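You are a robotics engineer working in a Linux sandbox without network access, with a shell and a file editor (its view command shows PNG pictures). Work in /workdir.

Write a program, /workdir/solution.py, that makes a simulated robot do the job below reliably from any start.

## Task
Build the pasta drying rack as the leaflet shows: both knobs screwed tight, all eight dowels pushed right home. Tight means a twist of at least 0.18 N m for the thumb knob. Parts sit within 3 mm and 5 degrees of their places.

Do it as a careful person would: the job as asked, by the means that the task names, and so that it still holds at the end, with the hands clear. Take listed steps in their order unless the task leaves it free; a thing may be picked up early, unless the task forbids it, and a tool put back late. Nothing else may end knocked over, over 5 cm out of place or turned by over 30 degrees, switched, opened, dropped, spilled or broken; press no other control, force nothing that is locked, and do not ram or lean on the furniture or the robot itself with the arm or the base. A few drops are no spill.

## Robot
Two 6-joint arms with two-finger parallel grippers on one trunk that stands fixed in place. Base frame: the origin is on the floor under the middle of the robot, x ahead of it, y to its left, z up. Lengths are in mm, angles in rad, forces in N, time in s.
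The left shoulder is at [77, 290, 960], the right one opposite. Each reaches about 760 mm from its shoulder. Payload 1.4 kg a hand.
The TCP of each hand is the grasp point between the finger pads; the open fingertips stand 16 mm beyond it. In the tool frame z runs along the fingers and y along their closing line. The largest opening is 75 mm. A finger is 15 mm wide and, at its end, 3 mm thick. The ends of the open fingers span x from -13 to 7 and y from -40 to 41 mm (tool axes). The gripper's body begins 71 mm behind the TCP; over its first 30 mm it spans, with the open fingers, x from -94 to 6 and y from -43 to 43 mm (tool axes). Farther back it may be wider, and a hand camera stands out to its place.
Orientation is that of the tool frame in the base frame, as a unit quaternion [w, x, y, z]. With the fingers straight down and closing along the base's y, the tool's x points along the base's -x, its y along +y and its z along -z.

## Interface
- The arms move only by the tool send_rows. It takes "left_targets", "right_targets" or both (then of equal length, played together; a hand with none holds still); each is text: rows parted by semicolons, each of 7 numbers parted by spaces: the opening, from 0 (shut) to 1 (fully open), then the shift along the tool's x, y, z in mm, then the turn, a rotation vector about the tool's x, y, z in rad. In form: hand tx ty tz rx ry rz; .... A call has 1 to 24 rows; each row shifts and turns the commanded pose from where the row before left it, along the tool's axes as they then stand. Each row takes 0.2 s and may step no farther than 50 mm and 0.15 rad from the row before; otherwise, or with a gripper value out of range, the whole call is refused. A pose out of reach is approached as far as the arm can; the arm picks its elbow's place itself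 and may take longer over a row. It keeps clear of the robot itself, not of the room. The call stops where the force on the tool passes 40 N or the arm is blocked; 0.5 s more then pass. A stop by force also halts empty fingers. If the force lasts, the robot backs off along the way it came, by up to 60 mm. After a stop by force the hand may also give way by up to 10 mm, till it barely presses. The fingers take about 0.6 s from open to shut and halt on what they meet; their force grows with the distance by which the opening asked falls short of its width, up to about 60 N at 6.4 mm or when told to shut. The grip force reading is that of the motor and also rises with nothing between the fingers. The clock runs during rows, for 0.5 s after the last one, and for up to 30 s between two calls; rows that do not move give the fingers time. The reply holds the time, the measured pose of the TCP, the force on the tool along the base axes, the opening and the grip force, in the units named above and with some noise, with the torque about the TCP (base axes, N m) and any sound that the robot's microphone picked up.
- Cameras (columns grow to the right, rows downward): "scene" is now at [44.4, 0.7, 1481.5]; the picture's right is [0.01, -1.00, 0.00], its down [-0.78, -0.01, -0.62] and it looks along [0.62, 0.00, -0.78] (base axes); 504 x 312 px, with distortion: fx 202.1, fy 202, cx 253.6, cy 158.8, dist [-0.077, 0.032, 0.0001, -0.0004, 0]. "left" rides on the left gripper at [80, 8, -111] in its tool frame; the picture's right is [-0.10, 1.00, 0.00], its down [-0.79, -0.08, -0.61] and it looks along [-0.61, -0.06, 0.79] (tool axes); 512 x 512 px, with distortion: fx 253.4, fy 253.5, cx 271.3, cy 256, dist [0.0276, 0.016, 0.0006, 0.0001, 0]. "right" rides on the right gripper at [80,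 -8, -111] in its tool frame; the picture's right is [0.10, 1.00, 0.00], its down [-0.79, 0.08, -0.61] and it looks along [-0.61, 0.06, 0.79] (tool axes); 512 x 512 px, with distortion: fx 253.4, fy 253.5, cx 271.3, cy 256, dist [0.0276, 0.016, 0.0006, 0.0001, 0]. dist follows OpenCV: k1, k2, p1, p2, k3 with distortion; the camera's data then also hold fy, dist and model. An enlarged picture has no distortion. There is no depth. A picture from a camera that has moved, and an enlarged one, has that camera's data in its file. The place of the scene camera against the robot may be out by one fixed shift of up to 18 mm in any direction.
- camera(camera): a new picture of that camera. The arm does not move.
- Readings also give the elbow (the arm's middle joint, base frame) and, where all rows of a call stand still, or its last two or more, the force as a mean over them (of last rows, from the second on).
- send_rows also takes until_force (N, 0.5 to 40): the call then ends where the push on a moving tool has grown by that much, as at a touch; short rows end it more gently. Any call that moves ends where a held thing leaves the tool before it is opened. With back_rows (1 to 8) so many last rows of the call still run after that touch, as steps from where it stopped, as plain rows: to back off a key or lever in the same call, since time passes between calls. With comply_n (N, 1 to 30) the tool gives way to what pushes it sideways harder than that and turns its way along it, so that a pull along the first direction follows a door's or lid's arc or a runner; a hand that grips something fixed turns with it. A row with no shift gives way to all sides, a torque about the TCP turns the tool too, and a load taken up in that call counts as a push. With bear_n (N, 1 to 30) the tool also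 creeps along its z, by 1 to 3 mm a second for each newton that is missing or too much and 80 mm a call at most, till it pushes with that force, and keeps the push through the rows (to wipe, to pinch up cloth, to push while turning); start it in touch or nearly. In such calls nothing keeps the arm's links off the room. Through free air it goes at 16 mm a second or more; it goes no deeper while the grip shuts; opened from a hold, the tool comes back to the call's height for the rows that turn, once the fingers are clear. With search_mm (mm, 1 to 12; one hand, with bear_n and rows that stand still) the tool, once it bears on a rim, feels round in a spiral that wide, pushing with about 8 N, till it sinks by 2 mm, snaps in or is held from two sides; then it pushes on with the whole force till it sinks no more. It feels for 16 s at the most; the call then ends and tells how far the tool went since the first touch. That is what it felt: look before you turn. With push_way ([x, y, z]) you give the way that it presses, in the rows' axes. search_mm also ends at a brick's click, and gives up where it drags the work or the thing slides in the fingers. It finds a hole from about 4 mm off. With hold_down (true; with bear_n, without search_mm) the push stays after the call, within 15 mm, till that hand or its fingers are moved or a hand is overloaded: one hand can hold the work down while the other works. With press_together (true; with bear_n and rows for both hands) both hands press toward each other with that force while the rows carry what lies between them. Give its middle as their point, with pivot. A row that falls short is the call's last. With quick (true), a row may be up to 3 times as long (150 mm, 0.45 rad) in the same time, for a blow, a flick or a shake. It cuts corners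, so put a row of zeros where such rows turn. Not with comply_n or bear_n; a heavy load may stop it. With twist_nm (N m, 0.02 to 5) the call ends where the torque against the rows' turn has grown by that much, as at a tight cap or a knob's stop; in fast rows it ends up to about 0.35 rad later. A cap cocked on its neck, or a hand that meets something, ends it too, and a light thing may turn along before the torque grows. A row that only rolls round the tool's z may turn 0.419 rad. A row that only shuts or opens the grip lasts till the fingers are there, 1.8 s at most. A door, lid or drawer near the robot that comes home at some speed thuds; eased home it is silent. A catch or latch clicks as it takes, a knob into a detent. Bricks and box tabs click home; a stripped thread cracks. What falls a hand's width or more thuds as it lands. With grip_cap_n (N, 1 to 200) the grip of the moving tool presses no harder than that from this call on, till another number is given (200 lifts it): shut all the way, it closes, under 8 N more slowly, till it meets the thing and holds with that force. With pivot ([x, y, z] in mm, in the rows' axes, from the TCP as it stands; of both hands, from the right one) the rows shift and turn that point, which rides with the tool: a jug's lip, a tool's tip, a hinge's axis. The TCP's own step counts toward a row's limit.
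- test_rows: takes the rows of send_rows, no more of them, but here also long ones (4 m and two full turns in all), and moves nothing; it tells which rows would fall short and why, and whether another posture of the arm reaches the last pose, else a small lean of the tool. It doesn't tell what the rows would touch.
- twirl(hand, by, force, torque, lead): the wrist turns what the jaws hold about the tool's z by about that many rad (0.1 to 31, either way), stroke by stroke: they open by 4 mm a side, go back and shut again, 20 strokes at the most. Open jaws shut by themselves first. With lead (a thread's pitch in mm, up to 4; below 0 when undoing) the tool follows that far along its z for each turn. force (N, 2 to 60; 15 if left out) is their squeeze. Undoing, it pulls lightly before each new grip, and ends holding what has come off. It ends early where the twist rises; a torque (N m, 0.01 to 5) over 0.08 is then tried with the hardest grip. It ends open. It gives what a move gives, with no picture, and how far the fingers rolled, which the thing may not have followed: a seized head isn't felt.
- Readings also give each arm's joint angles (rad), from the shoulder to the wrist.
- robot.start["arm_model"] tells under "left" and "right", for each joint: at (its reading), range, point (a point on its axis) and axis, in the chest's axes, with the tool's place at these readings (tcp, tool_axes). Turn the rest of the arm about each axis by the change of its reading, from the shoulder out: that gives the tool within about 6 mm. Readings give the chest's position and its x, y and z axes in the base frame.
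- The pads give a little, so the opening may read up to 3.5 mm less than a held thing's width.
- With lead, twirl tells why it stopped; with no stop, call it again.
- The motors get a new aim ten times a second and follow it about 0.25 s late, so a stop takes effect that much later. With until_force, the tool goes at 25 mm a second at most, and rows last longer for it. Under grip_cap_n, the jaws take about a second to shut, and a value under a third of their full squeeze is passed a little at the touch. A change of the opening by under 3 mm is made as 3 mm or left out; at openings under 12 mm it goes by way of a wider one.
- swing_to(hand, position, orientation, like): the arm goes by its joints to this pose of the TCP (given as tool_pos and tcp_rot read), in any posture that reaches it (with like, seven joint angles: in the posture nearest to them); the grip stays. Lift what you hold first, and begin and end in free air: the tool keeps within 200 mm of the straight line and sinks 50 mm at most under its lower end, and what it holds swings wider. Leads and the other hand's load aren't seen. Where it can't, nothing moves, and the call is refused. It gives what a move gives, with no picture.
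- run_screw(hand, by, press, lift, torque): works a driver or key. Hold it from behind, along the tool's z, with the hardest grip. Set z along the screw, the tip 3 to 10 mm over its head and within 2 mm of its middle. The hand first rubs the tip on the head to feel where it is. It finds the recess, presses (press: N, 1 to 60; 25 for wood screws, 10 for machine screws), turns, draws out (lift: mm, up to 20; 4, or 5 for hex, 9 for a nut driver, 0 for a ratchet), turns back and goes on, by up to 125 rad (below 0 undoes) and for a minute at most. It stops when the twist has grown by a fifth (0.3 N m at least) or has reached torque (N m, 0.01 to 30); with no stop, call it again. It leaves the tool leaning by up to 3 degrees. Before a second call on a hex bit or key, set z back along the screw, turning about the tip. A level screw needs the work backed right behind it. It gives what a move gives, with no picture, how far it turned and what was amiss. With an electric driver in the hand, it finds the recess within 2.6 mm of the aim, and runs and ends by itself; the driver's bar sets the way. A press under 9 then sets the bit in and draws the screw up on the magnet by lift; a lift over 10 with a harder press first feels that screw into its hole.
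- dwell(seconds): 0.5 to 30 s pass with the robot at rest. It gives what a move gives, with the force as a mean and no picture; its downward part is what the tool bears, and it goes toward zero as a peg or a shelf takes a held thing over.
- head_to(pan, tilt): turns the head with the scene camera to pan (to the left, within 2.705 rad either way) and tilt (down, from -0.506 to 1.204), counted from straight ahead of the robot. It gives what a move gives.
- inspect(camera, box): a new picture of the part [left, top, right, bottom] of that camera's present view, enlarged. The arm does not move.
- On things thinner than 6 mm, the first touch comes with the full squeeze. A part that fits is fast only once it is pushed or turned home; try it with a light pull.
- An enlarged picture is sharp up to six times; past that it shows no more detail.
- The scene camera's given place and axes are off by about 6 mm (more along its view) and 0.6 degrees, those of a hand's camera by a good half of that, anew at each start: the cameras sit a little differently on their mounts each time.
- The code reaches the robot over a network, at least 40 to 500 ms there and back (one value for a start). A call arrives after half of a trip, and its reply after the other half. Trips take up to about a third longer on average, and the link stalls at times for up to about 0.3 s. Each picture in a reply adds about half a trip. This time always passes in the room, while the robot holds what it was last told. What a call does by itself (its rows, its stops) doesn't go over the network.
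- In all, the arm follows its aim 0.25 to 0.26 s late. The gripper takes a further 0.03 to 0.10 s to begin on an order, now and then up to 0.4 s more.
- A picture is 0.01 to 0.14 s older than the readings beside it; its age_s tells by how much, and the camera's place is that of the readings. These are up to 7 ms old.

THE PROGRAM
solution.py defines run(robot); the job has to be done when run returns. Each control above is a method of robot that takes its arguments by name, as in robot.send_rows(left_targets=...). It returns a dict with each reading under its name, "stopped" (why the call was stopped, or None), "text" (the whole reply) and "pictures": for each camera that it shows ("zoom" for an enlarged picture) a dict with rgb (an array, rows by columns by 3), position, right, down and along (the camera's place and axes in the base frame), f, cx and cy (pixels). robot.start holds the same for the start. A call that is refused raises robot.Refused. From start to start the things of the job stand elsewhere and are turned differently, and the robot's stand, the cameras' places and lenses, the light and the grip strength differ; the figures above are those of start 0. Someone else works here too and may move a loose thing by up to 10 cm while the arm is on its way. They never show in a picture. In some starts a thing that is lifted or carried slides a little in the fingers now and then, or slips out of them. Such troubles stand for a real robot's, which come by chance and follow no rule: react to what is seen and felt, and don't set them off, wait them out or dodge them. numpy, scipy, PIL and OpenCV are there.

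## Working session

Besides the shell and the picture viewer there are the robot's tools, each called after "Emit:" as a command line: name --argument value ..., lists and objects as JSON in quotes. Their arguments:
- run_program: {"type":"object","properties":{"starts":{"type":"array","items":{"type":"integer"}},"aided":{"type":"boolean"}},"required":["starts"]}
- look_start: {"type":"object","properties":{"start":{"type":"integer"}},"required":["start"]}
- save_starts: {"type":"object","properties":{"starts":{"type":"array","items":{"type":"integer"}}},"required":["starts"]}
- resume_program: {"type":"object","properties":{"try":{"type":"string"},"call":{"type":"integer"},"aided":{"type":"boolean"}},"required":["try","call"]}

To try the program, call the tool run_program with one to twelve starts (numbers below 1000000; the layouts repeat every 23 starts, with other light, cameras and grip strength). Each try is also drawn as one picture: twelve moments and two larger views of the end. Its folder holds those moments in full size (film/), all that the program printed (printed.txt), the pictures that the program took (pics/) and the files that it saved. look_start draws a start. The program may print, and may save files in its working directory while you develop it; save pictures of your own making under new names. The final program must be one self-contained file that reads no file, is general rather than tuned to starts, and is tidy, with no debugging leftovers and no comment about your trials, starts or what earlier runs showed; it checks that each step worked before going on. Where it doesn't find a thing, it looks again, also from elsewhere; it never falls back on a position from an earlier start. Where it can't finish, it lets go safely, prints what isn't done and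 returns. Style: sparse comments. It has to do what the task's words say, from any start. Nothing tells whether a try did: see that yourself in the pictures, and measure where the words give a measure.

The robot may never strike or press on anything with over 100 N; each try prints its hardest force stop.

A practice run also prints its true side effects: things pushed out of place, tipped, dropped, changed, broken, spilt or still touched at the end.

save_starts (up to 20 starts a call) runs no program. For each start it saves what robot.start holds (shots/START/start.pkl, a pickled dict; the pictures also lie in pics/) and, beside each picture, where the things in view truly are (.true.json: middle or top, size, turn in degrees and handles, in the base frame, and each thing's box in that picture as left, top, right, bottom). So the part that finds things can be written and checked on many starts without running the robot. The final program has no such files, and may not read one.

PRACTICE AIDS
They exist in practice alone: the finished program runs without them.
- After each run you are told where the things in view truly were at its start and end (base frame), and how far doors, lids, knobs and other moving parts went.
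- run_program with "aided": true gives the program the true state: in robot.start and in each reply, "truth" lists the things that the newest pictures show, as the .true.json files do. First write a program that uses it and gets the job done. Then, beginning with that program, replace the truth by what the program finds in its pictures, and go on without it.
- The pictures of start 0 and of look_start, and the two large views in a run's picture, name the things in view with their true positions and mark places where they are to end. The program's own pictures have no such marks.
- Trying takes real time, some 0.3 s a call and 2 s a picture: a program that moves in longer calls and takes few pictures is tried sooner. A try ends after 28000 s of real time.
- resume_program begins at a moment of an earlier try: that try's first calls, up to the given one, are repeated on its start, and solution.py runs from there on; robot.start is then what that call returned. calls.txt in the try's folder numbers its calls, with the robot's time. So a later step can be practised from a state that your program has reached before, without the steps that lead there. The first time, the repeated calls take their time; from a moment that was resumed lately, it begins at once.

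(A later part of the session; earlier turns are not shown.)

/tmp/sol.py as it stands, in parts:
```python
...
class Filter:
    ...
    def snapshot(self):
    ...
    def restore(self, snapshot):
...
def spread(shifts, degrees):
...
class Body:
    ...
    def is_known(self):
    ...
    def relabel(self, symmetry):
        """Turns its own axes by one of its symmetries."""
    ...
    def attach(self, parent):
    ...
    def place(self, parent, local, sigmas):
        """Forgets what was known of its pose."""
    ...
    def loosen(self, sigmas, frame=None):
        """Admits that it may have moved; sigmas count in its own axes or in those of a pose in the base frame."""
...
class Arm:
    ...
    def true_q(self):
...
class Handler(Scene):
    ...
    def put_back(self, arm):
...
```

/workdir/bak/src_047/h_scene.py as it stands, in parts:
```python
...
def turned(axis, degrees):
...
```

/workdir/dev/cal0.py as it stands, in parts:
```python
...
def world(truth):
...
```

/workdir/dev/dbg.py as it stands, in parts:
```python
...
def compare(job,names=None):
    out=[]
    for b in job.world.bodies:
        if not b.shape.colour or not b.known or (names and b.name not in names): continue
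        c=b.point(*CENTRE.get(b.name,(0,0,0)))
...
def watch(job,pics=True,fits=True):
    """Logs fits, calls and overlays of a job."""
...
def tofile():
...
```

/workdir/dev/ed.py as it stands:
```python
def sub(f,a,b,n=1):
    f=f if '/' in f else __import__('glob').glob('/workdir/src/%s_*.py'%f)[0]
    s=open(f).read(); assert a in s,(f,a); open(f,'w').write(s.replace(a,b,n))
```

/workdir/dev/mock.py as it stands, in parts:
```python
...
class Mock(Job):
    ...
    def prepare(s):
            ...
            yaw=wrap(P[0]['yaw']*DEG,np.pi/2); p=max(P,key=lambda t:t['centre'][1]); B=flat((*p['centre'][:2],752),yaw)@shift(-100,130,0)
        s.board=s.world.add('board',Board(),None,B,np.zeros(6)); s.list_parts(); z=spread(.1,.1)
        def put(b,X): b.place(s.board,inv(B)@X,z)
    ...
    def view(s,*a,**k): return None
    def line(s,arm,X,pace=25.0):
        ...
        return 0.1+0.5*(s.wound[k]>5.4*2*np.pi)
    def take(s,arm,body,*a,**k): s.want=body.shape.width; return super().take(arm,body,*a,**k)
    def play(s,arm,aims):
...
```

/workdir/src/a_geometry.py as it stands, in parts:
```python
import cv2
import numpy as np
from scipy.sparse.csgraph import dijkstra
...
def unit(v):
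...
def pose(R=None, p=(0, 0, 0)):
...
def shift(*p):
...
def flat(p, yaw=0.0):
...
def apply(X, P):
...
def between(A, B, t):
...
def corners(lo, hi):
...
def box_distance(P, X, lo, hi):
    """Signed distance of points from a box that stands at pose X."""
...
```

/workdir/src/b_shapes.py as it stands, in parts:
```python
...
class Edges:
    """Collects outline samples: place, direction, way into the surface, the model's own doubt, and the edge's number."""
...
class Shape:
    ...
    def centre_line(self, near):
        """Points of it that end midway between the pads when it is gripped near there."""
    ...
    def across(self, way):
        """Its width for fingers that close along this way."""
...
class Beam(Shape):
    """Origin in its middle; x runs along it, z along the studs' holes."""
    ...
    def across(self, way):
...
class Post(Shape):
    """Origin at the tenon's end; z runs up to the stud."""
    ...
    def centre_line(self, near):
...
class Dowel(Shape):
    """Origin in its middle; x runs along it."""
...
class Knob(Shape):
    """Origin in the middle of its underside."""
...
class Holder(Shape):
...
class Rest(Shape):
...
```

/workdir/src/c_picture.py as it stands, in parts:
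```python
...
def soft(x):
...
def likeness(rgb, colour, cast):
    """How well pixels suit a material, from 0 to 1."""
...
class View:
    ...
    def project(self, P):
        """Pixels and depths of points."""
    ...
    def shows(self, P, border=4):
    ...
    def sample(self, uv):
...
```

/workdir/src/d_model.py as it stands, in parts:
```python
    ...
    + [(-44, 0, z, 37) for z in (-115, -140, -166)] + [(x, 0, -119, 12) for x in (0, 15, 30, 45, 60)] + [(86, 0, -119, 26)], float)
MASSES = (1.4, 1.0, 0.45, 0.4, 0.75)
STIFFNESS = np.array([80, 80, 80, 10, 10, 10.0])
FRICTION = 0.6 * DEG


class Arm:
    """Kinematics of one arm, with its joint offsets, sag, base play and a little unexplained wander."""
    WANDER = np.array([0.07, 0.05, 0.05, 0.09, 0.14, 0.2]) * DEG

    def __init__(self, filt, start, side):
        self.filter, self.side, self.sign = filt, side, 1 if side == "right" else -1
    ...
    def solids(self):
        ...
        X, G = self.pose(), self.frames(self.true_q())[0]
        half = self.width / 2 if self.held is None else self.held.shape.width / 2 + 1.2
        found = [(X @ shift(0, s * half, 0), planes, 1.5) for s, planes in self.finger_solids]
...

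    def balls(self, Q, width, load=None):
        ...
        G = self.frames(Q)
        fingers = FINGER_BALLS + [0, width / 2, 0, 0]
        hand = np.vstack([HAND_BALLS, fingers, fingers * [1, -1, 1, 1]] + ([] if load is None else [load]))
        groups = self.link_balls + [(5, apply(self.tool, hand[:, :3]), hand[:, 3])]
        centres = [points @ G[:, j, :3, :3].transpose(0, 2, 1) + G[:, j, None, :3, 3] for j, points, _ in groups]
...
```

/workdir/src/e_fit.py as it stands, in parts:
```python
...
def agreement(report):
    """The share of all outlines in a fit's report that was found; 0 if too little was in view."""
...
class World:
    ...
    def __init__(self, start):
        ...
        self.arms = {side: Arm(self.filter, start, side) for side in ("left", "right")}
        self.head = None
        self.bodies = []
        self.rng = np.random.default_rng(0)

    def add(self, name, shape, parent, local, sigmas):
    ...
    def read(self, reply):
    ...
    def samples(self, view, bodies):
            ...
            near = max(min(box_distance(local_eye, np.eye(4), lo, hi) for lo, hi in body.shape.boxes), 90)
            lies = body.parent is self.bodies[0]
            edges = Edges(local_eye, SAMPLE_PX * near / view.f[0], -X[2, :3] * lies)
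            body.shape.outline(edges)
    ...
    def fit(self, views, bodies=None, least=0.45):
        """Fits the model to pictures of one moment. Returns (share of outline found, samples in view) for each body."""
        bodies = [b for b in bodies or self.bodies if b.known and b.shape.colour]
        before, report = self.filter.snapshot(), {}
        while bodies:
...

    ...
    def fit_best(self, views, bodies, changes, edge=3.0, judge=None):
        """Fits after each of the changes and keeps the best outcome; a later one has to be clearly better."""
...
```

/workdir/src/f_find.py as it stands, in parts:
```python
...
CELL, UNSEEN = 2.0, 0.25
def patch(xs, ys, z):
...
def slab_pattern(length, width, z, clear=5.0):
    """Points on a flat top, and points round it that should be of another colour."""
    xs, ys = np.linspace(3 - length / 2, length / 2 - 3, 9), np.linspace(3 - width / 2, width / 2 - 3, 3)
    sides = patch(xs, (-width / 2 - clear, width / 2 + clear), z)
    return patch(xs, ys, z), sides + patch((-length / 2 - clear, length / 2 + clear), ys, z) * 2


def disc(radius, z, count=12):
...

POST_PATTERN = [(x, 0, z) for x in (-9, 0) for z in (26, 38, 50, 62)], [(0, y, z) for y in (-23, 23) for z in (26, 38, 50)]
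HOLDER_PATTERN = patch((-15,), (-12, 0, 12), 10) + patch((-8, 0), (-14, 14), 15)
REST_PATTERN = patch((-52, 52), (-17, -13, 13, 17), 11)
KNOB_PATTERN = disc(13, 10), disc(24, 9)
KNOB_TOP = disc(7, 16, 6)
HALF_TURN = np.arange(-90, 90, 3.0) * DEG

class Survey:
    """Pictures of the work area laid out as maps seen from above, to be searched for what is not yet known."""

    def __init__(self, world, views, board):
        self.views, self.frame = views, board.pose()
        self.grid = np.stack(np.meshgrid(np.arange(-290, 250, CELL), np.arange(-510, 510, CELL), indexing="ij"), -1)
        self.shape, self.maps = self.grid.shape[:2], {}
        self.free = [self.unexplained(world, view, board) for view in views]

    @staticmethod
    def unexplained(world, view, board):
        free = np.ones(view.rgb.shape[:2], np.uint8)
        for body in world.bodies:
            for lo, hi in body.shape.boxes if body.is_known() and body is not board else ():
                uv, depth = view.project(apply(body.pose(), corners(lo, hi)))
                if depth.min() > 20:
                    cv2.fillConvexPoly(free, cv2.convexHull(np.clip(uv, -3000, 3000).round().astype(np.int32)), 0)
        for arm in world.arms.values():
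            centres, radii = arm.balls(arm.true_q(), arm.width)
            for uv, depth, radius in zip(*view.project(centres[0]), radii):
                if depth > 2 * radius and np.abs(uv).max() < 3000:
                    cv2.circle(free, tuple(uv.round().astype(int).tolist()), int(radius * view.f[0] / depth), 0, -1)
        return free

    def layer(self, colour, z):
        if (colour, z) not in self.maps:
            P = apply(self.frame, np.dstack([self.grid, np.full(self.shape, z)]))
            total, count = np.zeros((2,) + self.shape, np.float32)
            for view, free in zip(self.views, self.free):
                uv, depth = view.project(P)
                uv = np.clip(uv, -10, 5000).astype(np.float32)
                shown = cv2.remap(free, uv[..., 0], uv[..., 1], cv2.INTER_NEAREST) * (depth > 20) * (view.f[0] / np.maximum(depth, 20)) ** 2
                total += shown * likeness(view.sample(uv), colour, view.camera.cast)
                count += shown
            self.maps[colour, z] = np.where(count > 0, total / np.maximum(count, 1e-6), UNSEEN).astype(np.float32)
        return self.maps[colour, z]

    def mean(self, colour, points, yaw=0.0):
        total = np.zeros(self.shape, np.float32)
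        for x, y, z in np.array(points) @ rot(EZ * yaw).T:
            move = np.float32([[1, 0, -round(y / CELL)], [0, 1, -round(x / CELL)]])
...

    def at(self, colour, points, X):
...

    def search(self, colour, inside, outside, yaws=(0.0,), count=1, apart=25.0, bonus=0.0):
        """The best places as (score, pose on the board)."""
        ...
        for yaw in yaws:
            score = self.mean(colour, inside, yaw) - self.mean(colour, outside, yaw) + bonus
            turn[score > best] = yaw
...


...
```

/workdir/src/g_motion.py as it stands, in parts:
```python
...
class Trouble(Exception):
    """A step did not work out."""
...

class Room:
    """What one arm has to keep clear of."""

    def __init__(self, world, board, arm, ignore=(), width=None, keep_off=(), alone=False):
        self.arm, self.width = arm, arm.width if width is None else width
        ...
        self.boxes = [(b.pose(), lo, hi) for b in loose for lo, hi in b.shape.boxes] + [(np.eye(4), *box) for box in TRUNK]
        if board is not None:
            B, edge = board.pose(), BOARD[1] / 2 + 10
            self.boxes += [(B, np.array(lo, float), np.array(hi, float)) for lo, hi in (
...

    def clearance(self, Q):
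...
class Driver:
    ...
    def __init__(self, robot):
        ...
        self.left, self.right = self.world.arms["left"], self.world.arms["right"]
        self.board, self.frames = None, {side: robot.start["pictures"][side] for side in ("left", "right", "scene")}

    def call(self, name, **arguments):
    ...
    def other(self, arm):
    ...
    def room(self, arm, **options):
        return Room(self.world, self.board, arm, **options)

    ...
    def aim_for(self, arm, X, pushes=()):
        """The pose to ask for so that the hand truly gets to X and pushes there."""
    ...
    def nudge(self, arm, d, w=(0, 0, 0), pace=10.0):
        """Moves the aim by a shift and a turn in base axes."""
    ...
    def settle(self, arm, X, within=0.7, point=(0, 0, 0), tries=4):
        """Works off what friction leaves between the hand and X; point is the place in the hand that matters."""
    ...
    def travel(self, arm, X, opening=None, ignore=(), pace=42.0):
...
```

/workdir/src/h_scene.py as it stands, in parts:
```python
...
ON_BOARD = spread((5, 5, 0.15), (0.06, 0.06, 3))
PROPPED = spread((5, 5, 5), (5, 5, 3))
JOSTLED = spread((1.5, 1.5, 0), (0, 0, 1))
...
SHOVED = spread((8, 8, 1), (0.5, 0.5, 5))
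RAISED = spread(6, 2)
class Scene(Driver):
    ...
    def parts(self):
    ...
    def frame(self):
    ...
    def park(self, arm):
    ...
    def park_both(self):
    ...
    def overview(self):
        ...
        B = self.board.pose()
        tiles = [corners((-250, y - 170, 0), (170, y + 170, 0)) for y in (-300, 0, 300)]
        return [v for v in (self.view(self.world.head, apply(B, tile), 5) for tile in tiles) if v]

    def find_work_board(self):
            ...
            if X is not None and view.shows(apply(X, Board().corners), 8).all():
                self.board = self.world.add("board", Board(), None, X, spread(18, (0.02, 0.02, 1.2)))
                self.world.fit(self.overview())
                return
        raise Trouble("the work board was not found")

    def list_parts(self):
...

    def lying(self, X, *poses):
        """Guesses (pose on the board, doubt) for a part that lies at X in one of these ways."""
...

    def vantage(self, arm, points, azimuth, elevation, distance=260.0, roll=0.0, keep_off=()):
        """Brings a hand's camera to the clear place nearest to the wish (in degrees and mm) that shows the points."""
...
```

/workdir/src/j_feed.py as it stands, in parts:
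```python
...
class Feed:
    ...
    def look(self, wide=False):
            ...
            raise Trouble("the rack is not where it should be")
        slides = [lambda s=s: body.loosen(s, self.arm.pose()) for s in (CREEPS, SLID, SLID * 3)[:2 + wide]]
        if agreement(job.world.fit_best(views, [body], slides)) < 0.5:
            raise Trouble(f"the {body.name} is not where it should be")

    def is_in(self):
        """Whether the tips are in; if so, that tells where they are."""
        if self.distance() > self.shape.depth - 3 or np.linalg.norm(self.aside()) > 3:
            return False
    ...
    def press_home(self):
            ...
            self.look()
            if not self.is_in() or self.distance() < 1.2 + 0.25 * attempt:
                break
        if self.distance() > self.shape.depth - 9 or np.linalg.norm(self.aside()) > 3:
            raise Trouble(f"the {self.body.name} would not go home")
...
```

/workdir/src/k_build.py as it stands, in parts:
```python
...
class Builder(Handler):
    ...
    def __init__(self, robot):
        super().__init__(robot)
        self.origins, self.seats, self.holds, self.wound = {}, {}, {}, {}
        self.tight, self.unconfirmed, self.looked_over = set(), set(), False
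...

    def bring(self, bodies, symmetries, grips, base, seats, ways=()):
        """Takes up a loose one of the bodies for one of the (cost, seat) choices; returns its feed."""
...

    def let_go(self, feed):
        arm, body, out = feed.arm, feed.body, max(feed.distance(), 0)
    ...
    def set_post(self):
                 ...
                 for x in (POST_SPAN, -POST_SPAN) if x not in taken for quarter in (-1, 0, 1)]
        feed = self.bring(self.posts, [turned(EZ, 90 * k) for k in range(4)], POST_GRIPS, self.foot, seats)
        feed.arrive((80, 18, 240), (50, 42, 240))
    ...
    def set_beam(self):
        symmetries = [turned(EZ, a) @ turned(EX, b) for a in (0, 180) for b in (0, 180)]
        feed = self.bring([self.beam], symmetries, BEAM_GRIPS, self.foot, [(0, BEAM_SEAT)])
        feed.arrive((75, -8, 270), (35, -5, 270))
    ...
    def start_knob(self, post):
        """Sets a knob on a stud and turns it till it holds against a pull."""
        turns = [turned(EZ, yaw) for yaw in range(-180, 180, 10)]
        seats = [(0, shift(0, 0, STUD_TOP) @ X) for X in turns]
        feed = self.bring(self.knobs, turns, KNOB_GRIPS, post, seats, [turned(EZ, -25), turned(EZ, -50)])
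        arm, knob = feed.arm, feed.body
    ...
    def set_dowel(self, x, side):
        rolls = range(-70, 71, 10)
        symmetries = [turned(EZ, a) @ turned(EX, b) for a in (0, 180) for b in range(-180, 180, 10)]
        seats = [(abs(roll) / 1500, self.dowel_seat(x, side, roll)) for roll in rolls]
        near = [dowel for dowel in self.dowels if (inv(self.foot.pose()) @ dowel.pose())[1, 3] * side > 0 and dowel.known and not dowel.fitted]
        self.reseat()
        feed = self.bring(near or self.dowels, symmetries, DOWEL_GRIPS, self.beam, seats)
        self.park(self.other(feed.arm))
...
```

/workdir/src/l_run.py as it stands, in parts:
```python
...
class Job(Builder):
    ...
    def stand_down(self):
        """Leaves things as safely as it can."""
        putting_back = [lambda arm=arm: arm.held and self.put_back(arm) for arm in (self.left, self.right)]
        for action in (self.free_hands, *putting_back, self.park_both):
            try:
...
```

```bash
cd /workdir; cat > src/i_hand.py <<'E'
from h_scene import *

IN_GRIP = spread((0.6, 2.5, 0.6), (1.5, 1, 2))
CREEPS = spread((0.2, 0.03, 0.2), (0.04, 0.2, 0.04))
SLID = spread((4, 0.2, 4), (0.5, 5, 0.5))
FINGER_CORNER = np.array([6.0, 0, 16])
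PAD_POINTS = ((0, (0, 0, 4)), (0.02, (1, 0, 9)), (0.06, (3, 0, 12.5)), (0.06, (-4, 0, 12.5)))
STAND_OFF, LIFT, CLEAR = 45.0, 48.0, 1.2
BACKS = np.array([shift(0, 0, -back) for back in (0, 15, 30, STAND_OFF)])


def corner_at(R, point):
    """The tool pose that puts the fingers' lowest corner at the point."""
    return pose(R, np.asarray(point, float) - R @ FINGER_CORNER)


def ease(margin):
    return np.minimum(margin, 0.25) + 0.05 * margin


def any_grips(shape):
    """All sorts of (cost, tool pose in the part's axes) to which the open hand can come."""
    grips = [(cost + extra, handle @ turned(EY, angle) @ shift(-np.array(pad, float)))
             for cost, handle in shape.handles for angle in range(0, 360, 10) for extra, pad in PAD_POINTS]
    balls = hand_balls(shape.opening)
    return [(cost, G) for cost, G in grips
            if min((box_distance(apply(G, balls[:, :3]), np.eye(4), *box) - balls[:, 3]).min() for box in shape.boxes) > 2]


class Handler(Scene):
    """Plans grips, and takes and lets go of parts.

    Grips are (cost, tool pose in the part's axes); goals are (cost, the part's poses on the way in, ending at home).
    """

    def holder(self, bodies):
        return next((arm for arm in (self.left, self.right) if arm.held in bodies), None)

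    def deliveries(self, arm, body, grips, goals):
        """The grips with which the arm can bring the body to a goal, as (margin, cost, grip, number of the goal)."""
        if not goals:
            return [(1.0, cost, grip, None) for cost, grip in grips]
        room, found = self.room(arm, ignore=[body], width=body.shape.opening, alone=True), []
        costs, ways = np.array([cost for cost, _ in goals]), np.array([way for _, way in goals])
        for cost, grip in grips:
            Q, margin = arm.ik(ways @ grip)
            margin = margin.min(1)
            k = next((k for k in np.argsort(costs - ease(margin)) if margin[k] > 0.04 and room.clearance(Q[k]).min() > CLEAR), None)
            if k is not None:
                found.append((margin[k], cost + costs[k], grip, k))
        return found

    def pickings(self, bodies, grips, goals=()):
        """Yields (arm, body, symmetry, grip, number of the goal) for lying bodies, the best first."""
        S, options, rooms = np.array(bodies[0].shape.symmetries), [], {}
        for arm in (self.left, self.right):
            rooms[arm] = self.room(arm, width=bodies[0].shape.opening, alone=True)
            for body in (body for body in bodies if body.known):
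                far = np.linalg.norm(body.point(*body.shape.middle) - arm.points[0]) / 4000
                for margin, cost, grip, k in self.deliveries(arm, body, grips, goals):
                    X = body.pose() @ S @ grip
                    reach = np.minimum(arm.ik(np.array([X, X @ BACKS[-1], shift(0, 0, LIFT) @ X]))[1].min(0), margin)
                    options += [(ease(reach[s]) - cost - far, arm, body, S[s], grip, k) for s in np.flatnonzero(reach > 0.04)]
        for merit, arm, body, symmetry, grip, k in sorted(options, key=lambda option: -option[0]):
            if rooms[arm].clearance(arm.ik(body.pose() @ symmetry @ grip @ BACKS)[0]).min() > CLEAR:
                yield arm, body, symmetry, grip, k

    def plan(self, bodies, grips, goals):
        """The best (arm, body, symmetry, grip, number of the goal) for one of the bodies, held or lying; or None."""
        arm = self.holder(bodies)
        if arm is None:
            return next(self.pickings(bodies, grips, goals), None)
        body, now = arm.held, inv(arm.held.value)
        found = self.deliveries(arm, body, [(0.0, inv(S) @ now) for S in body.shape.symmetries], goals)
        if not found:
            return None
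        _, _, grip, k = max(found, key=lambda one: ease(one[0]) - one[1])
        return arm, body, now @ inv(grip), grip, k

    @contextmanager
    def supposing(self, body, parent, local):
        arms = (self.left, self.right)
        before, held = self.world.filter.snapshot(), [arm.held for arm in arms]
        body.place(parent, local, np.zeros(6))
        for arm in arms:
            arm.held = body if arm is parent else None
        try:
            yield
        finally:
            self.world.filter.restore(before)
            self.left.held, self.right.held = held

    def free_place(self, arm, grips=None, goals=None):
        """A pose in which the held part can be laid on the board; if goals are given, one from which it can get there."""
        body, B = arm.held, self.board.pose()
        shape, rng = body.shape, self.world.rng
        count = 6000
        turns = np.array([turned(EZ, yaw) @ shape.rest for yaw in range(0, 360, 10)])
        X = turns[rng.integers(len(turns), size=count)] @ np.array(shape.symmetries)[rng.integers(len(shape.symmetries), size=count)]
        X[:, :3, 3] += np.c_[rng.uniform(-0.5, 0.5, (count, 2)) * BOARD[:2], rng.choice([0.5, 4], count)]
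        outline = shape.corners @ X[:, :3, :3].transpose(0, 2, 1) + X[:, None, :3, 3]
        X = B @ X[(np.abs(outline[..., :2]) < BOARD[:2] / 2 - 12).all((1, 2))]
        tools = X @ inv(body.value)
        Q, margin = arm.ik(tools)
        margin = np.minimum(margin, arm.ik(shift(0, 0, LIFT) @ tools)[1])
        room, balls = self.room(arm, ignore=[body], width=shape.opening, alone=True), shape.balls()
        things = [(b.pose(), *box) for b in self.world.bodies if b.known and b not in (body, self.board) for box in b.shape.boxes]
        tried = 0
        for k in np.argsort(-ease(margin) + 0.02 * (X[:, 2, 3] - B[2, 3] - shape.rest[2, 3]))[:min((margin > 0.06).sum(), 600)]:
            points = apply(X[k], balls[:, :3])
            if min((box_distance(points, *thing) - balls[:, 3]).min() for thing in things) < 22 \
                    or room.clearance(arm.ik(tools[k] @ BACKS)[0]).min() < CLEAR:
                continue
            with self.supposing(body, self.board, inv(B) @ X[k]):
                if not goals or self.plan([body], grips, goals):
                    return X[k]
            tried += 1
            if tried > 25:
                break
        return None

    def meeting(self, giver, grips, goals=()):
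        """Where the held part can be passed to the other hand, as (pose of the part, symmetry, the new grip); or None."""
        body, taker, rng = giver.held, self.other(giver), self.world.rng
        now, theirs, mine = inv(body.value), hand_balls(body.shape.opening), hand_balls(body.shape.opening)
        options = []
        for _, cost, grip, _ in self.deliveries(taker, body, grips, goals):
            for S in body.shape.symmetries:
                apart = (cdist(apply(body.value @ S @ grip, mine[:, :3]), theirs[:, :3]) - mine[:, 3:] - theirs[:, 3]).min()
                if apart > 4:
                    options.append((cost - min(apart, 25) / 150 + 0.03 * rng.random(), S, grip))
        X = np.tile(np.eye(4), (12000, 1, 1))
        X[:, :3, :3] = Rotation.from_quat(rng.standard_normal((len(X), 4))).as_matrix()
        X[:, :3, 3] = rng.uniform((290, -200, 930), (520, 200, 1200), (len(X), 3)) - X[:, :3, :3] @ np.array(body.shape.middle)
        spare = np.minimum(giver.ik(X @ now)[1], giver.ik(X @ now @ BACKS[-1])[1])
        X, spare = X[spare > 0.12], spare[spare > 0.12]
        rooms = self.room(giver, alone=True), self.room(taker, alone=True)
        for _, S, grip in sorted(options, key=lambda option: option[0])[:30]:
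            T = X @ S @ grip
            margin = np.minimum(np.minimum(taker.ik(T)[1], taker.ik(T @ BACKS[-1])[1]), spare)
            for k in np.argsort(-margin)[:min((margin > 0.12).sum(), 40)]:
                Qg, Qt = giver.ik(X[k] @ now @ BACKS)[0], taker.ik(T[k] @ BACKS)[0]
                (A, ra), (B, rb) = giver.balls(Qg[0], 60), taker.balls(Qt[0], 60)
                apart = cdist(A[0], B[0]) - ra[:, None] - rb
                if min(rooms[0].clearance(Qg).min(), rooms[1].clearance(Qt).min()) > 30 and apart[np.add.outer(ra, rb) > 45].min() > 25:
                    return X[k], S, grip
        return None

    def way_on(self, arm, grips, goals):
        """What to do with a part that is held in a way that does not suit its goals; None if nothing helps."""
        X = self.free_place(arm, grips, goals)
        if X is not None:
            return lambda: self.lay_down(arm, X)
        found = self.meeting(arm, grips, goals)
        return found and (lambda: self.pass_on(arm, *found))

    def fetch(self, bodies, grips, goals):
        """Takes up a part that lies awkwardly, in whatever way leads on."""
        mixed = [(cost + 0.08 * self.world.rng.random(), grip) for cost, grip in any_grips(bodies[0].shape)]
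        picks = list(islice(self.pickings(bodies, mixed), 48))[::4]
        if not picks:
            for body in bodies:
                body.known = False
            raise Trouble(f"no {bodies[0].name} lies where a hand can take it")

        def leads_on(arm, body, symmetry, grip, _):
            with self.supposing(body, arm, inv(symmetry @ grip)):
                return self.plan([body], grips, goals) or self.way_on(arm, grips, goals)

        arm, body, symmetry, grip, _ = next((pick for pick in picks if leads_on(*pick)), picks[0])
        print('   fetch', arm.side, body.name, len(picks), grip[:3, 3], grip[:3, 2])
        body.relabel(symmetry)
        self.take(arm, body, grip)

    def regrip(self, arm, grips, goals):
        self.find_held(arm)
        action = self.way_on(arm, grips, goals)
        found = not action and self.meeting(arm, any_grips(arm.held.shape))
        if action:
            action()
        elif found:
            self.pass_on(arm, *found)
        else:
            self.lay_down(arm)

    def lay_down(self, arm, X=None):
        body = arm.held
        X = self.free_place(arm) if X is None else X
        if X is None:
            raise Trouble(f"there is no place to lay the {body.name} down")
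        print('   lay down', arm.side, body.name, X[:3, 3])
        hand = self.hand_for(arm, body, X)
        self.go(arm, shift(0, 0, LIFT) @ hand)
        self.line(arm, shift(0, 0, 14) @ hand, 10)
        self.settle(arm, shift(0, 0, 14) @ hand, 1.3)
        self.nudge(arm, -EZ * 15, pace=4)
        local = inv(self.board.pose()) @ X
        body.place(self.board, shift(0, 0, body.shape.rest[2, 3] - local[2, 3]) @ local, np.zeros(6))
        body.loosen(ON_BOARD, flat(body.point(*body.shape.middle)))
        self.draw_back(arm, body.shape.opening)

    def pass_on(self, giver, X, symmetry, grip):
        body, taker = giver.held, self.other(giver)
        print('   pass on', giver.side, body.name, X[:3, 3], grip[:3, 3], grip[:3, 2])
        self.park(taker)
        self.travel(giver, self.hand_for(giver, body, X))
        body.relabel(symmetry)
        self.travel(taker, body.pose() @ grip @ BACKS[-1], body.shape.opening)
        self.find_held(giver, self.pictures(apply(body.pose(), body.shape.corners), None, 25))
        self.close_on(taker, body, grip)
        self.draw_back(giver, body.shape.opening)
        self.park(giver)

    def find_held(self, arm, views=None, slides=(CREEPS, SLID, SLID * 3)):
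        """Measures a part in the fingers, where it may have slid."""
        body = arm.held
        if views is None:
            views = self.pictures(apply(body.pose(), body.shape.corners), [arm.camera, self.world.head], 25)
        report = self.world.fit_best(views, [body], [lambda s=s: body.loosen(s, arm.pose()) for s in slides])
        return agreement(report) > 0.5

    def go(self, arm, X, opening=None):
        """Travels, after sending the other arm away if it is in the way."""
        Q = arm.ik(X[None])[0]
        if self.room(arm).clearance(Q)[0] < min(self.room(arm, alone=True).clearance(Q)[0], 30):
            self.park(self.other(arm))
        try:
            self.travel(arm, X, opening)
        except NoWay:
            self.park(self.other(arm))
            self.travel(arm, X, opening)

    def draw_near(self, arm, body, grip):
        X = self.stand_off(arm, body.pose() @ grip)
        if np.linalg.norm(gap(arm.pose(), X)[0]) > 8:
            self.go(arm, X, body.shape.opening)

    def take(self, arm, body, grip, lift=LIFT):
        shape = body.shape
        self.go(arm, self.stand_off(arm, body.pose() @ grip), shape.opening)
        before = body.pose() @ grip
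        views = self.pictures(apply(body.pose(), shape.corners), [arm.camera, self.world.head], 15)
        changes = [lambda s=s: body.loosen(s, flat(body.point(*shape.middle))) for s in (JOSTLED, SHOVED, RAISED)]
        bodies = [b for b in self.world.bodies if b is body or not (b.fitted and b in self.dowels)]
        if self.world.fit_best(views, bodies, changes).get(body, (0, 0))[0] < 0.6:
            body.known = body.fitted
            raise Trouble(f"the {body.name} is not where it was")
        if np.linalg.norm(gap(before, body.pose() @ grip)[0]) > 9:
            raise Moved(f"the {body.name} does not keep still")
        self.close_on(arm, body, grip)
        if lift:
            self.line(arm, shift(0, 0, lift) @ arm.pose(), 10)

    def close_on(self, arm, body, grip):
        shape, X = body.shape, body.pose() @ grip
        try:
            self.play(arm, [self.aim_for(arm, between(X, self.stand_off(arm, X), t)) for t in (0.78, 0.5, 0.27, 0.11, 0.04)])
            self.settle(arm, X, 1.3)
            self.grip(arm, 0)
            if not -4.5 < arm.width - shape.across(grip[:3, 1]) < 2:
                raise Trouble(f"the {body.name} is not in the fingers")
        except Trouble:
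            self.draw_back(arm, shape.opening)
            raise
        body.attach(arm)
        body.loosen(IN_GRIP, arm.pose())
        for point in shape.centre_line(apply(inv(body.value), (0, 0, 5))):
            body.pin(point, EY, 0.0, 0.25)
        arm.held = body

    def stand_off(self, arm, X):
        """A pose within reach from which the open fingers can go straight to X."""
        level = unit(X[:3, 2] * (1, 1, 0))
        ways = (-X[:3, 2], unit(EZ - X[:3, 2]), unit(0.4 * EZ - level), unit(0.15 * EZ - level))
        poses = np.array([shift(way * STAND_OFF) @ X @ turned(EY, -tip) for tip in (0, 6) for way in ways])
        return poses[np.minimum(arm.ik(poses)[1], 0.03).argmax()]

    def draw_back(self, arm, opening):
        arm.held = None
        self.grip(arm, opening)
        self.line(arm, self.stand_off(arm, arm.pose()), 15)

    def hand_for(self, arm, body, X):
        """The tool pose that puts a held body at X."""
        return X @ inv(body.pose()) @ arm.pose()
E
cat > /tmp/e.py <<'E'
from ed import sub
sub('a','import cv2\n','from contextlib import contextmanager\nfrom itertools import islice\n\nimport cv2\n')
sub('d','''MASSES =''','''MASSES =''')
sub('d','''FRICTION = 0.6 * DEG

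''','''FRICTION = 0.6 * DEG


def hand_balls(width):
    fingers = FINGER_BALLS + [0, width / 2, 0, 0]
    return np.vstack([HAND_BALLS, fingers, fingers * [1, -1, 1, 1]])

''')
sub('d','''        fingers = FINGER_BALLS + [0, width / 2, 0, 0]
        hand = np.vstack([HAND_BALLS, fingers, fingers * [1, -1, 1, 1]] + ([] if load is None else [load]))
''','''        hand = np.vstack([hand_balls(width)] + ([] if load is None else [load]))
''')
sub('d','''self.held.shape.width / 2 + 1.2''','''self.held.shape.across(self.held.value[1, :3]) / 2 + 1.2''')
sub('g','''class Room:''','''class Moved(Trouble):
    """A part has been found again, but somewhere else than planned for."""


class Room:''')
sub('g','''    def __init__(self, world, board, arm, ignore''','''    def __init__(self, world, arm, ignore''')
sub('g','''        if board is not None:
            B, edge = board.pose()''','''        if world.board is not None:
            B, edge = world.board.pose()''')
sub('g','''Room(self.world, self.board, arm, **options)''','''Room(self.world, arm, **options)''')
sub('g','''        self.board, self.frames = None, {side: robot.start["pictures"][side] for side in ("left", "right", "scene")}
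''','''        self.frames = {side: robot.start["pictures"][side] for side in ("left", "right", "scene")}

    @property
    def board(self):
        return self.world.board
''')
sub('e','''        self.head = None
''','''        self.head = self.board = None
''')
sub('e','''            lies = body.parent is self.bodies[0]
            edges = Edges(local_eye, SAMPLE_PX * near / view.f[0], -X[2, :3] * lies)''','''            edges = Edges(local_eye, SAMPLE_PX * near / view.f[0], -X[2, :3] * (body.parent is self.board))''')
sub('h','''self.board = self.world.add("board"''','''self.world.board = self.world.add("board"''')
# feed
sub('j','''        slides = [lambda s=s: body.loosen(s, self.arm.pose()) for s in (CREEPS, SLID, SLID * 3)[:2 + wide]]
        if agreement(job.world.fit_best(views, [body], slides)) < 0.5:
''','''        if not job.find_held(self.arm, views, (CREEPS, SLID, SLID * 3)[:2 + wide]):
''')
sub('j','''    def is_in(self):
        """Whether the tips are in; if so, that tells where they are."""
        if self.distance() > self.shape.depth - 3 or np.linalg.norm(self.aside()) > 3:''','''    def is_in(self, leeway=0.0):
        """Whether the tips are in; if so, that tells where they are."""
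        if self.distance() > self.shape.depth - 3 or np.linalg.norm(self.aside()) > 3 + leeway * self.doubt():''')
sub('j','''            if not self.is_in() or self.distance() < 1.2''','''            if not self.is_in(2) or self.distance() < 1.2''')
sub('j','''        if self.distance() > self.shape.depth - 9 or np.linalg.norm(self.aside()) > 3:''','''        if self.distance() > self.shape.depth - 9 or not self.is_in(2):''')
# build
sub('k','''self.origins, self.seats, self.holds, self.wound = {}, {}, {}, {}''','''self.seats, self.holds, self.wound = {}, {}, {}''')
s=open('/workdir/src/k_build.py').read()
a=s.index('    def bring('); b=s.index('    def let_go(')
s=s[:a]+'''    def bring(self, bodies, grips, base, seats, ways=()):
        """Takes up a loose one of the bodies for one of the (cost, seat) choices; returns its feed."""
        bodies = [body for body in bodies if not body.fitted]
        shape = bodies[0].shape
        ways = [shift(-shape.way * out) for out in (shape.depth + HOVER, shape.depth, 0)] + list(ways)
        for arm in (self.left, self.right):
            if arm.held and arm.held.name != bodies[0].name:
                self.lay_down(arm)
            elif arm.held:
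                bodies = [arm.held]
        for _ in range(8):
            goals = [(cost, [base.pose() @ seat @ X for X in ways]) for cost, seat in seats]
            choice, holder = self.plan(bodies, grips, goals), self.holder(bodies)
            try:
                if choice:
                    arm, body, symmetry, grip, k = choice
                    print('   plan', arm.side, body.name, body.point(), grip[:3, 3], grip[:3, 2], k)
                    body.relabel(symmetry)
                    if not holder:
                        self.take(arm, body, grip)
                    self.feed = Feed(self, arm, base, seats[k][1], ways)
                    return self.feed
                if holder:
                    self.regrip(holder, grips, goals)
                else:
                    self.fetch(bodies, grips, goals)
            except Moved:
                continue
        raise Trouble(f"the {bodies[0].name} could not be taken in a way that suits its place")

'''+s[b:]
open('/workdir/src/k_build.py','w').write(s)
sub('k','''self.bring(self.posts, [turned(EZ, 90 * k) for k in range(4)], POST_GRIPS''','''self.bring(self.posts, POST_GRIPS''')
sub('k','''        symmetries = [turned(EZ, a) @ turned(EX, b) for a in (0, 180) for b in (0, 180)]
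        feed = self.bring([self.beam], symmetries, ''','''        feed = self.bring([self.beam], ''')
sub('k','''        turns = [turned(EZ, yaw) for yaw in range(-180, 180, 10)]
        seats = [(0, shift(0, 0, STUD_TOP) @ X) for X in turns]
        feed = self.bring(self.knobs, turns, ''','''        seats = [(0, shift(0, 0, STUD_TOP) @ X) for X in Knob.symmetries]
        feed = self.bring(self.knobs, ''')
sub('k','''        rolls = range(-70, 71, 10)
        symmetries = [turned(EZ, a) @ turned(EX, b) for a in (0, 180) for b in range(-180, 180, 10)]
        seats = [(abs(roll) / 1500, self.dowel_seat(x, side, roll)) for roll in rolls]''','''        seats = [(abs(roll) / 1500, self.dowel_seat(x, side, roll)) for roll in range(-70, 71, 10)]''')
sub('k','''near or self.dowels, symmetries, ''','''near or self.dowels, ''')
sub('l','''        putting_back = [lambda arm=arm: arm.held and self.put_back(arm) for arm in (self.left, self.right)]
        for action in (self.free_hands, *putting_back, self.park_both):''','''        laying_down = [lambda arm=arm: arm.held and self.lay_down(arm) for arm in (self.left, self.right)]
        for action in (self.free_hands, *laying_down, self.park_both):''')
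sub('/workdir/dev/mock.py','''s.board=s.world.add(''','''s.world.board=s.world.add(''')
sub('/workdir/dev/mock.py','''    def take(s,arm,body,*a,**k): s.want=body.shape.width; return super().take(arm,body,*a,**k)''','''    def close_on(s,arm,body,grip): s.want=body.shape.across(grip[:3,1]); return super().close_on(arm,body,grip)''')
sub('/workdir/dev/dbg.py','''    for b in job.world.bodies:
        if b.shape is not None''','''    if 'board' in job.__dict__: job.world.board=job.__dict__.pop('board')
    for b in job.world.bodies:
        if b.shape is not None''')
E
cd dev; python3 - < /tmp/e.py && PYTHONPATH=.:$PYTHONPATH timeout 560 python3 mock.py 3 9 10 v real 2>&1 | cut -c1-200 | grep -v "dowel"
```

```text
== 3 foot [419.  -1. 762.] 0 calls 604 rows 2593 12s
   plan right post [ 526.32 -194.71  752.  ] [ -3.   0. 142.] [ 0.82  0.   -0.57] 1
   plan right post [ 527.72 -114.73  752.  ] [ -3.   0. 142.] [ 0.82  0.   -0.57] 2
   plan left beam [473. 132. 767.] [-5.  0.  6.] [ 0.62  0.   -0.79] 0
   plan right knob [ 453. -104.  752.] [-7.34  0.   18.43] [ 0.72  0.   -0.69] 23
   turned 66
   swing left 45.0 14.999999999999998 -81.0
   fetch right knob 11 [-2.79  0.   -5.83] [0.5  0.   0.87]
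   pass on right knob [ 300.83   26.14 1111.27] [-5.69  0.   19.11] [ 0.64  0.   -0.77]
   plan left knob [ 300.85   26.12 1111.3 ] [ 6.04 -0.   19.53] [-0.64  0.   -0.77] 24
   turned 66
   swing left 40.0 -3.0 -96.0
== 9 foot [464.  34. 762.] 0 calls 624 rows 2665 12s
   plan right post [ 653. -195.  752.] [ -3.   0. 142.] [ 0.82  0.   -0.57] 4
   plan right post [ 653. -115.  752.] [ -3.   0. 142.] [ 0.82  0.   -0.57] 1
   plan left beam [545. 196. 767.] [-5.  0.  6.] [ 0.62  0.   -0.79] 0
   fetch right knob 12 [ 1.  0. 16.] [ 0.  0. -1.]
   lay down right knob [ 438.34 -144.79  756.  ]
   plan left knob [ 438.34 -144.79  752.  ] [-8.91  0.   17.58] [ 0.79  0.   -0.62] 17
   turned 66
   swing left 45.0 12.0 -66.0
   plan right knob [ 543. -125.  752.] [-5.69  0.   19.11] [ 0.64  0.   -0.77] 24
   turned 66
   swing right 40.0 96.0 0.0
== 10 foot [458.  -5. 762.] 0 calls 616 rows 2582 19s
   plan right post [ 645.27 -232.38  752.  ] [ -3.   0. 142.] [ 0.82  0.   -0.57] 4
   plan right post [ 642.48 -152.43  752.  ] [ -3.   0. 142.] [ 0.82  0.   -0.57] 1
   plan left beam [499. 114. 767.] [-5.  0.  6.] [ 0.69  0.   -0.72] 0
   plan right knob [ 553. -131.  752.] [-7.34  0.   18.43] [ 0.72  0.   -0.69] 23
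   turned 60
   swing right 45.0 63.0 -3.0
   plan left knob [ 378.8  -111.    750.78] [-3.97  0.   19.62] [ 0.56  0.   -0.83] 15
   turned 66
   swing left 40.0 3.0 -93.0
```

```bash
cd /workdir; cat > /tmp/e.py <<'E'
from ed import sub
sub('f','''    """Points on a flat top, and points round it that should be of another colour."""
    xs, ys = np.linspace(3 - length / 2, length / 2 - 3, 9), np.linspace(3 - width / 2, width / 2 - 3, 3)
    sides = patch(xs, (-width / 2 - clear, width / 2 + clear), z)
    return patch(xs, ys, z), sides + patch((-length / 2 - clear, length / 2 + clear), ys, z) * 2
''','''    """Points on a flat top, and points on either side of it that should be of another colour."""
    xs, ys = np.linspace(3 - length / 2, length / 2 - 3, 9), np.linspace(3 - width / 2, width / 2 - 3, 3)
    ends = patch((-length / 2 - clear, length / 2 + clear), ys, z)
    return patch(xs, ys, z), [patch(xs, [side * (width / 2 + clear)], z) + ends for side in (-1, 1)]
''')
sub('f','''for z in (26, 38, 50, 62)], [(0, y, z) for y in (-23, 23) for z in (26, 38, 50)]''','''for z in (26, 38, 50, 62)], [[(0, y, z) for y in (-23, 23) for z in (26, 38, 50)]]''')
sub('f','''disc(13, 10), disc(24, 9)''','''disc(13, 10), [disc(24, 9)]''')
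s=open('/workdir/src/f_find.py').read()
a=s.index('class Survey:'); b=s.index('    def mean(')
s=s[:a]+'''class Survey:
    """Pictures of the work area laid out as maps seen from above, to be searched for what is not yet known.

    Besides the materials there is a map "new", of what has changed off the board since the earlier pictures.
    """

    def __init__(self, world, views, earlier):
        self.world, self.views, self.earlier, self.frame = world, views, earlier, world.board.pose()
        self.grid = np.stack(np.meshgrid(np.arange(-300, 330, CELL), np.arange(-540, 540, CELL), indexing="ij"), -1)
        self.shape, self.maps = self.grid.shape[:2], {}

    def unexplained(self, view, colour):
        free = np.ones(view.rgb.shape[:2], np.uint8)
        for body in self.world.bodies:
            if body.is_known() and body.name != "board" and (body.name != "foot" or colour in ("red", "new")):
                for lo, hi in body.shape.boxes:
                    uv, depth = view.project(apply(body.pose(), corners(lo, hi)))
                    if depth.min() > 20:
                        cv2.fillConvexPoly(free, cv2.convexHull(np.clip(uv, -3000, 3000).round().astype(np.int32)), 0)
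        for arm in self.world.arms.values():
            centres, radii = arm.balls(arm.true_q(), arm.width)
            for uv, depth, radius in zip(*view.project(centres[0]), radii):
                if depth > 2 * radius and np.abs(uv).max() < 3000:
                    cv2.circle(free, tuple(uv.round().astype(int).tolist()), int(radius * view.f[0] / depth), 0, -1)
        return free

    def change(self, view, earlier, P):
        now, before = view.sample(view.project(P)[0]), earlier.sample(earlier.project(P)[0])
        differs = np.abs(np.log(now + 10) - np.log(before + 10)).max(-1)
        lit = soft((now.max(-1) / (before.max(-1) + 1) - 0.7) / 0.05)
        return soft((differs - 0.12) / 0.025) * lit * earlier.shows(P) * (np.abs(self.grid) > BOARD[:2] / 2 - 20).any(-1)

    def layer(self, colour, z):
        if (colour, z) not in self.maps:
            P = apply(self.frame, np.dstack([self.grid, np.full(self.shape, z)]))
            total, count = np.zeros((2,) + self.shape, np.float32)
            for k, view in enumerate(self.views[:len(self.earlier)] if colour == "new" else self.views):
                uv, depth = view.project(P)
                uv = np.clip(uv, -10, 5000).astype(np.float32)
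                shown = cv2.remap(self.unexplained(view, colour), uv[..., 0], uv[..., 1], cv2.INTER_NEAREST)
                shown = shown * (depth > 20) * (view.f[0] / np.maximum(depth, 20)) ** 2
                total += shown * (self.change(view, self.earlier[k], P) if colour == "new"
                                  else likeness(view.sample(uv), colour, view.camera.cast))
                count += shown
            self.maps[colour, z] = np.where(count > 0, total / np.maximum(count, 1e-6), UNSEEN).astype(np.float32)
        return self.maps[colour, z]

'''+s[b:]
open('/workdir/src/f_find.py','w').write(s)
sub('f','''    def search(self, colour, inside, outside, yaws''','''    def search(self, colour, inside, sides, yaws''')
sub('f','''- self.mean(colour, outside, yaw) + bonus''','''- np.max([self.mean(colour, side, yaw) for side in sides], 0) + bonus''')
sub('h','''        tiles = [corners((-250, y - 170, 0), (170, y + 170, 0)) for y in (-300, 0, 300)]
''','''        tiles = [corners((near, y - 180, 0), (far, y + 180, 0)) for near, far in ((-280, 60), (0, 330)) for y in (-340, 0, 340)]
''')
sub('h','''                self.world.fit(self.overview())
''','''                self.first_views = self.overview()
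                self.world.fit(self.first_views)
''')
s=open('/workdir/src/h_scene.py').read()
a=s.index('    def lying('); b=s.index('    def vantage(')
s=s[:a]+'''    def raised(self, X, up):
        """A place on the board that the head sees in the same spot, but higher."""
        sight = apply(inv(self.board.pose()), self.world.head.point()) - X[:3, 3]
        return shift(sight / sight[2] * up) @ X

    def lying(self, X, *poses):
        """Guesses (pose on the board, doubt) for a part that is seen at X and lies in one of these ways."""
        levels = [(0, ON_BOARD), (5, PROPPED)] if self.inside(X)[0] > -10 else [(-BOARD[2], ON_BOARD), (-6, PROPPED)]
        if self.foot.known and box_distance(apply(self.board.pose(), X[:3, 3]), self.foot.pose(), *self.foot.shape.boxes[0]) < 60:
            levels += [(FOOT[2], ON_BOARD), (12, PROPPED * 1.4)]
        return [(self.raised(X, up) @ local, sigmas) for up, sigmas in levels for local in poses]

    def rods(self, survey, pattern, count, apart):
        """Likely places of something long and wooden; on a table of the same colour it shows only as a change."""
        return [found for colour in ("wood", "new") for found in survey.search(colour, *pattern, HALF_TURN, count, apart)]

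    def knob_guesses(self, X):
        room, out = self.inside(X)
        levels = [z for z, possible in ((0, room > -6), (-BOARD[2], room < 6)) if possible]
        if self.foot.known and box_distance(apply(self.board.pose(), X[:3, 3]), self.foot.pose(), *self.foot.shape.boxes[0]) < 20:
            levels.append(FOOT[2])
        flat_ways = [np.eye(4), shift(0, 0, KNOB_H) @ turned(EX, 180)]
        on_side = [flat((0, 0, 15.3), yaw * DEG) @ turned(EY, 90) @ shift(0, 0, -7) for yaw in range(0, 360, 45)]
        guesses = [(self.raised(X, z) @ local, spread((5, 5, 0.15), (0.1, 0.1, 0))) for local in flat_ways for z in levels]
        if -25 < room < 6:
            guesses += [(shift(-EZ * 4) @ X @ turned(np.cross(EZ, out), tilt), spread((4, 4, 2), (5, 5, 0))) for tilt in (25, 40)]
        return guesses + [(self.raised(X, levels[0]) @ local, spread((0.4, 5, 5), (14, 0.3, 0))) for local in on_side]

    def sightings(self, name, survey, count):
        """Likely places of a kind of part, as (score, guesses, what it stands in)."""
        if name == "foot":
            return [(score, self.lying(X, shift(0, 0, FOOT[2] / 2)), None)
                    for score, X in survey.search("red", *slab_pattern(*FOOT), HALF_TURN, count)]
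        if name == "beam":
            return [(score, self.lying(X, Beam.rest, shift(0, 0, BEAM[1] / 2) @ turned(EX, 90)), None)
                    for score, X in survey.search("red", *slab_pattern(*BEAM, 9), HALF_TURN, count)]
        if name == "post":
            standing = survey.search("wood", *POST_PATTERN, count=count, bonus=survey.mean("dark", HOLDER_PATTERN) - 0.5)
            return [(score, [(X @ shift(x, 0, 0), spread((4, 4, 0.1), (0.6, 0.6, 1.4))) for x in (0, -9, 9)], Holder())
                    for score, X in standing] + [(score, self.lying(X, Post.rest, turned(EZ, 180) @ Post.rest), None)
                                                 for score, X in self.rods(survey, slab_pattern(170, 24, 22, 9), count, 25)]
        if name == "dowel":
            return [(score, [(X @ shift(0, 0, DOWEL_REST), spread((5, 5, 0.2), (0, 0.1, 2)))], Rest())
                    if max(survey.at(colour, REST_PATTERN, X) for colour in ("dark", "grey")) > 0.4
                    else (score, self.lying(self.raised(X @ shift(0, 0, 9), -9), Dowel.rest), None)
                    for score, X in self.rods(survey, slab_pattern(150, 12, 15, 8), count, 12)]
        plain = np.maximum(survey.mean("grey", KNOB_TOP), survey.mean("dark", KNOB_TOP))
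        return [(score, self.knob_guesses(X), None)
                for score, X in survey.search("dark", *KNOB_PATTERN, count=count, apart=14, bonus=0.5 * plain - 0.3)]

    def close_views(self, X, shape, views):
        """An enlarged picture from the head of a part at X, and those of the views that come from the hands."""
        return self.pictures(apply(X, shape.corners), [self.world.head], 25) + [v for v in views if v.camera is not self.world.head]

    def search_for(self, missing, views):
        survey = Survey(self.world, views, self.first_views)
        for score, guesses, stand in sorted(self.sightings(missing[0].name, survey, len(missing) + 2), key=lambda s: -s[0]):
            if score < 0.25 or not missing:
                break
            body = missing[0]
            X = self.board.pose() @ guesses[0][0]
            if any(np.linalg.norm(b.point(*b.shape.middle) - apply(X, b.shape.middle)) < 11 for b in self.parts() if b.known):
                continue
            close = self.close_views(X, body.shape, views)
            if stand is not None:
                stand = self.world.add("stand", stand, body, shift(0, 0, -guesses[0][0][2, 3]), np.zeros(6))
            group = self.frame() if body is self.foot else [body]
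            report = self.world.fit_best(close, group, [lambda g=g: body.place(self.board, *g) for g in guesses])
            agree, seen = report.get(body, (0, 0))
            print('   sighting', body.name, round(score, 2), len(guesses), stand is not None, round(agree, 2), int(seen), body.point(), body.pose()[:3, 2])
            body.known = agree > 0.65 and seen > 10
            if body.known:
                missing.pop(0)
            if stand is not None:
                stand.attach(self.board)
                stand.known = body.known

    def take_stock(self, needed):
        """Checks the parts against new pictures and searches for those that are gone, till needed() is true."""
        for arm in (None, self.left, self.right):
            views = self.overview()
            if arm is not None:
                if arm.held or not self.vantage(arm, self.board.point(0, -arm.sign * 120, 0), arm.sign * 25, 55, 430):
                    continue
                views.append(self.view(arm.camera))
                self.park(arm, views)
            for body in self.parts():
                if body.known and not body.fitted and body.parent is self.board:
                    group = self.frame() if body is self.foot else [body]
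                    changes = [lambda s=s: body.loosen(s, flat(body.point(*body.shape.middle))) for s in (JOSTLED, SHOVED)]
                    agree, seen = self.world.fit_best(self.close_views(body.pose(), body.shape, views), group, changes).get(body, (0, 0))
                    body.known = agree > 0.6 or seen < 10
            for name in ("foot", "beam", "post", "dowel", "knob"):
                missing = [b for b in self.parts() if b.name == name and not b.known and not b.fitted]
                if missing:
                    self.search_for(missing, views)
            if arm is not None:
                self.park(arm)
            if needed():
                return

'''+s[b:]
s=s.replace("                self.park(arm, views)\n","")
open('/workdir/src/h_scene.py','w').write(s)
sub('i','''self.pictures(apply(body.pose(), body.shape.corners), None, 25))
        self.close_on''','''self.pictures(apply(body.pose(), body.shape.corners), None, 25), (CREEPS, SLID))
        self.close_on''')
sub('e','''        bodies = [b for b in bodies or self.bodies if b.known and b.shape.colour]
''','''        bodies = [b for b in bodies or self.bodies if b.known and b.shape.colour and views]
''')
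E
cd dev; python3 - < /tmp/e.py; cat > /workdir/solution.py <<'E'
import sys; sys.path.insert(0,'/workdir/dev')
from dbg import *
def run(robot):
    tofile()
    job=Job(robot); watch(job); t=time.time()
    try:
        job.park_both(); job.find_work_board(); job.list_parts(); job.take_stock(lambda: True)
        print('TIME',time.time()-t); job.view(job.world.head); compare(job)
    except Exception: traceback.print_exc(file=sys.stdout)
    sys.stdout.flush(); sys.stdout=sys.__stdout__
E
```

```text
(no output)
```

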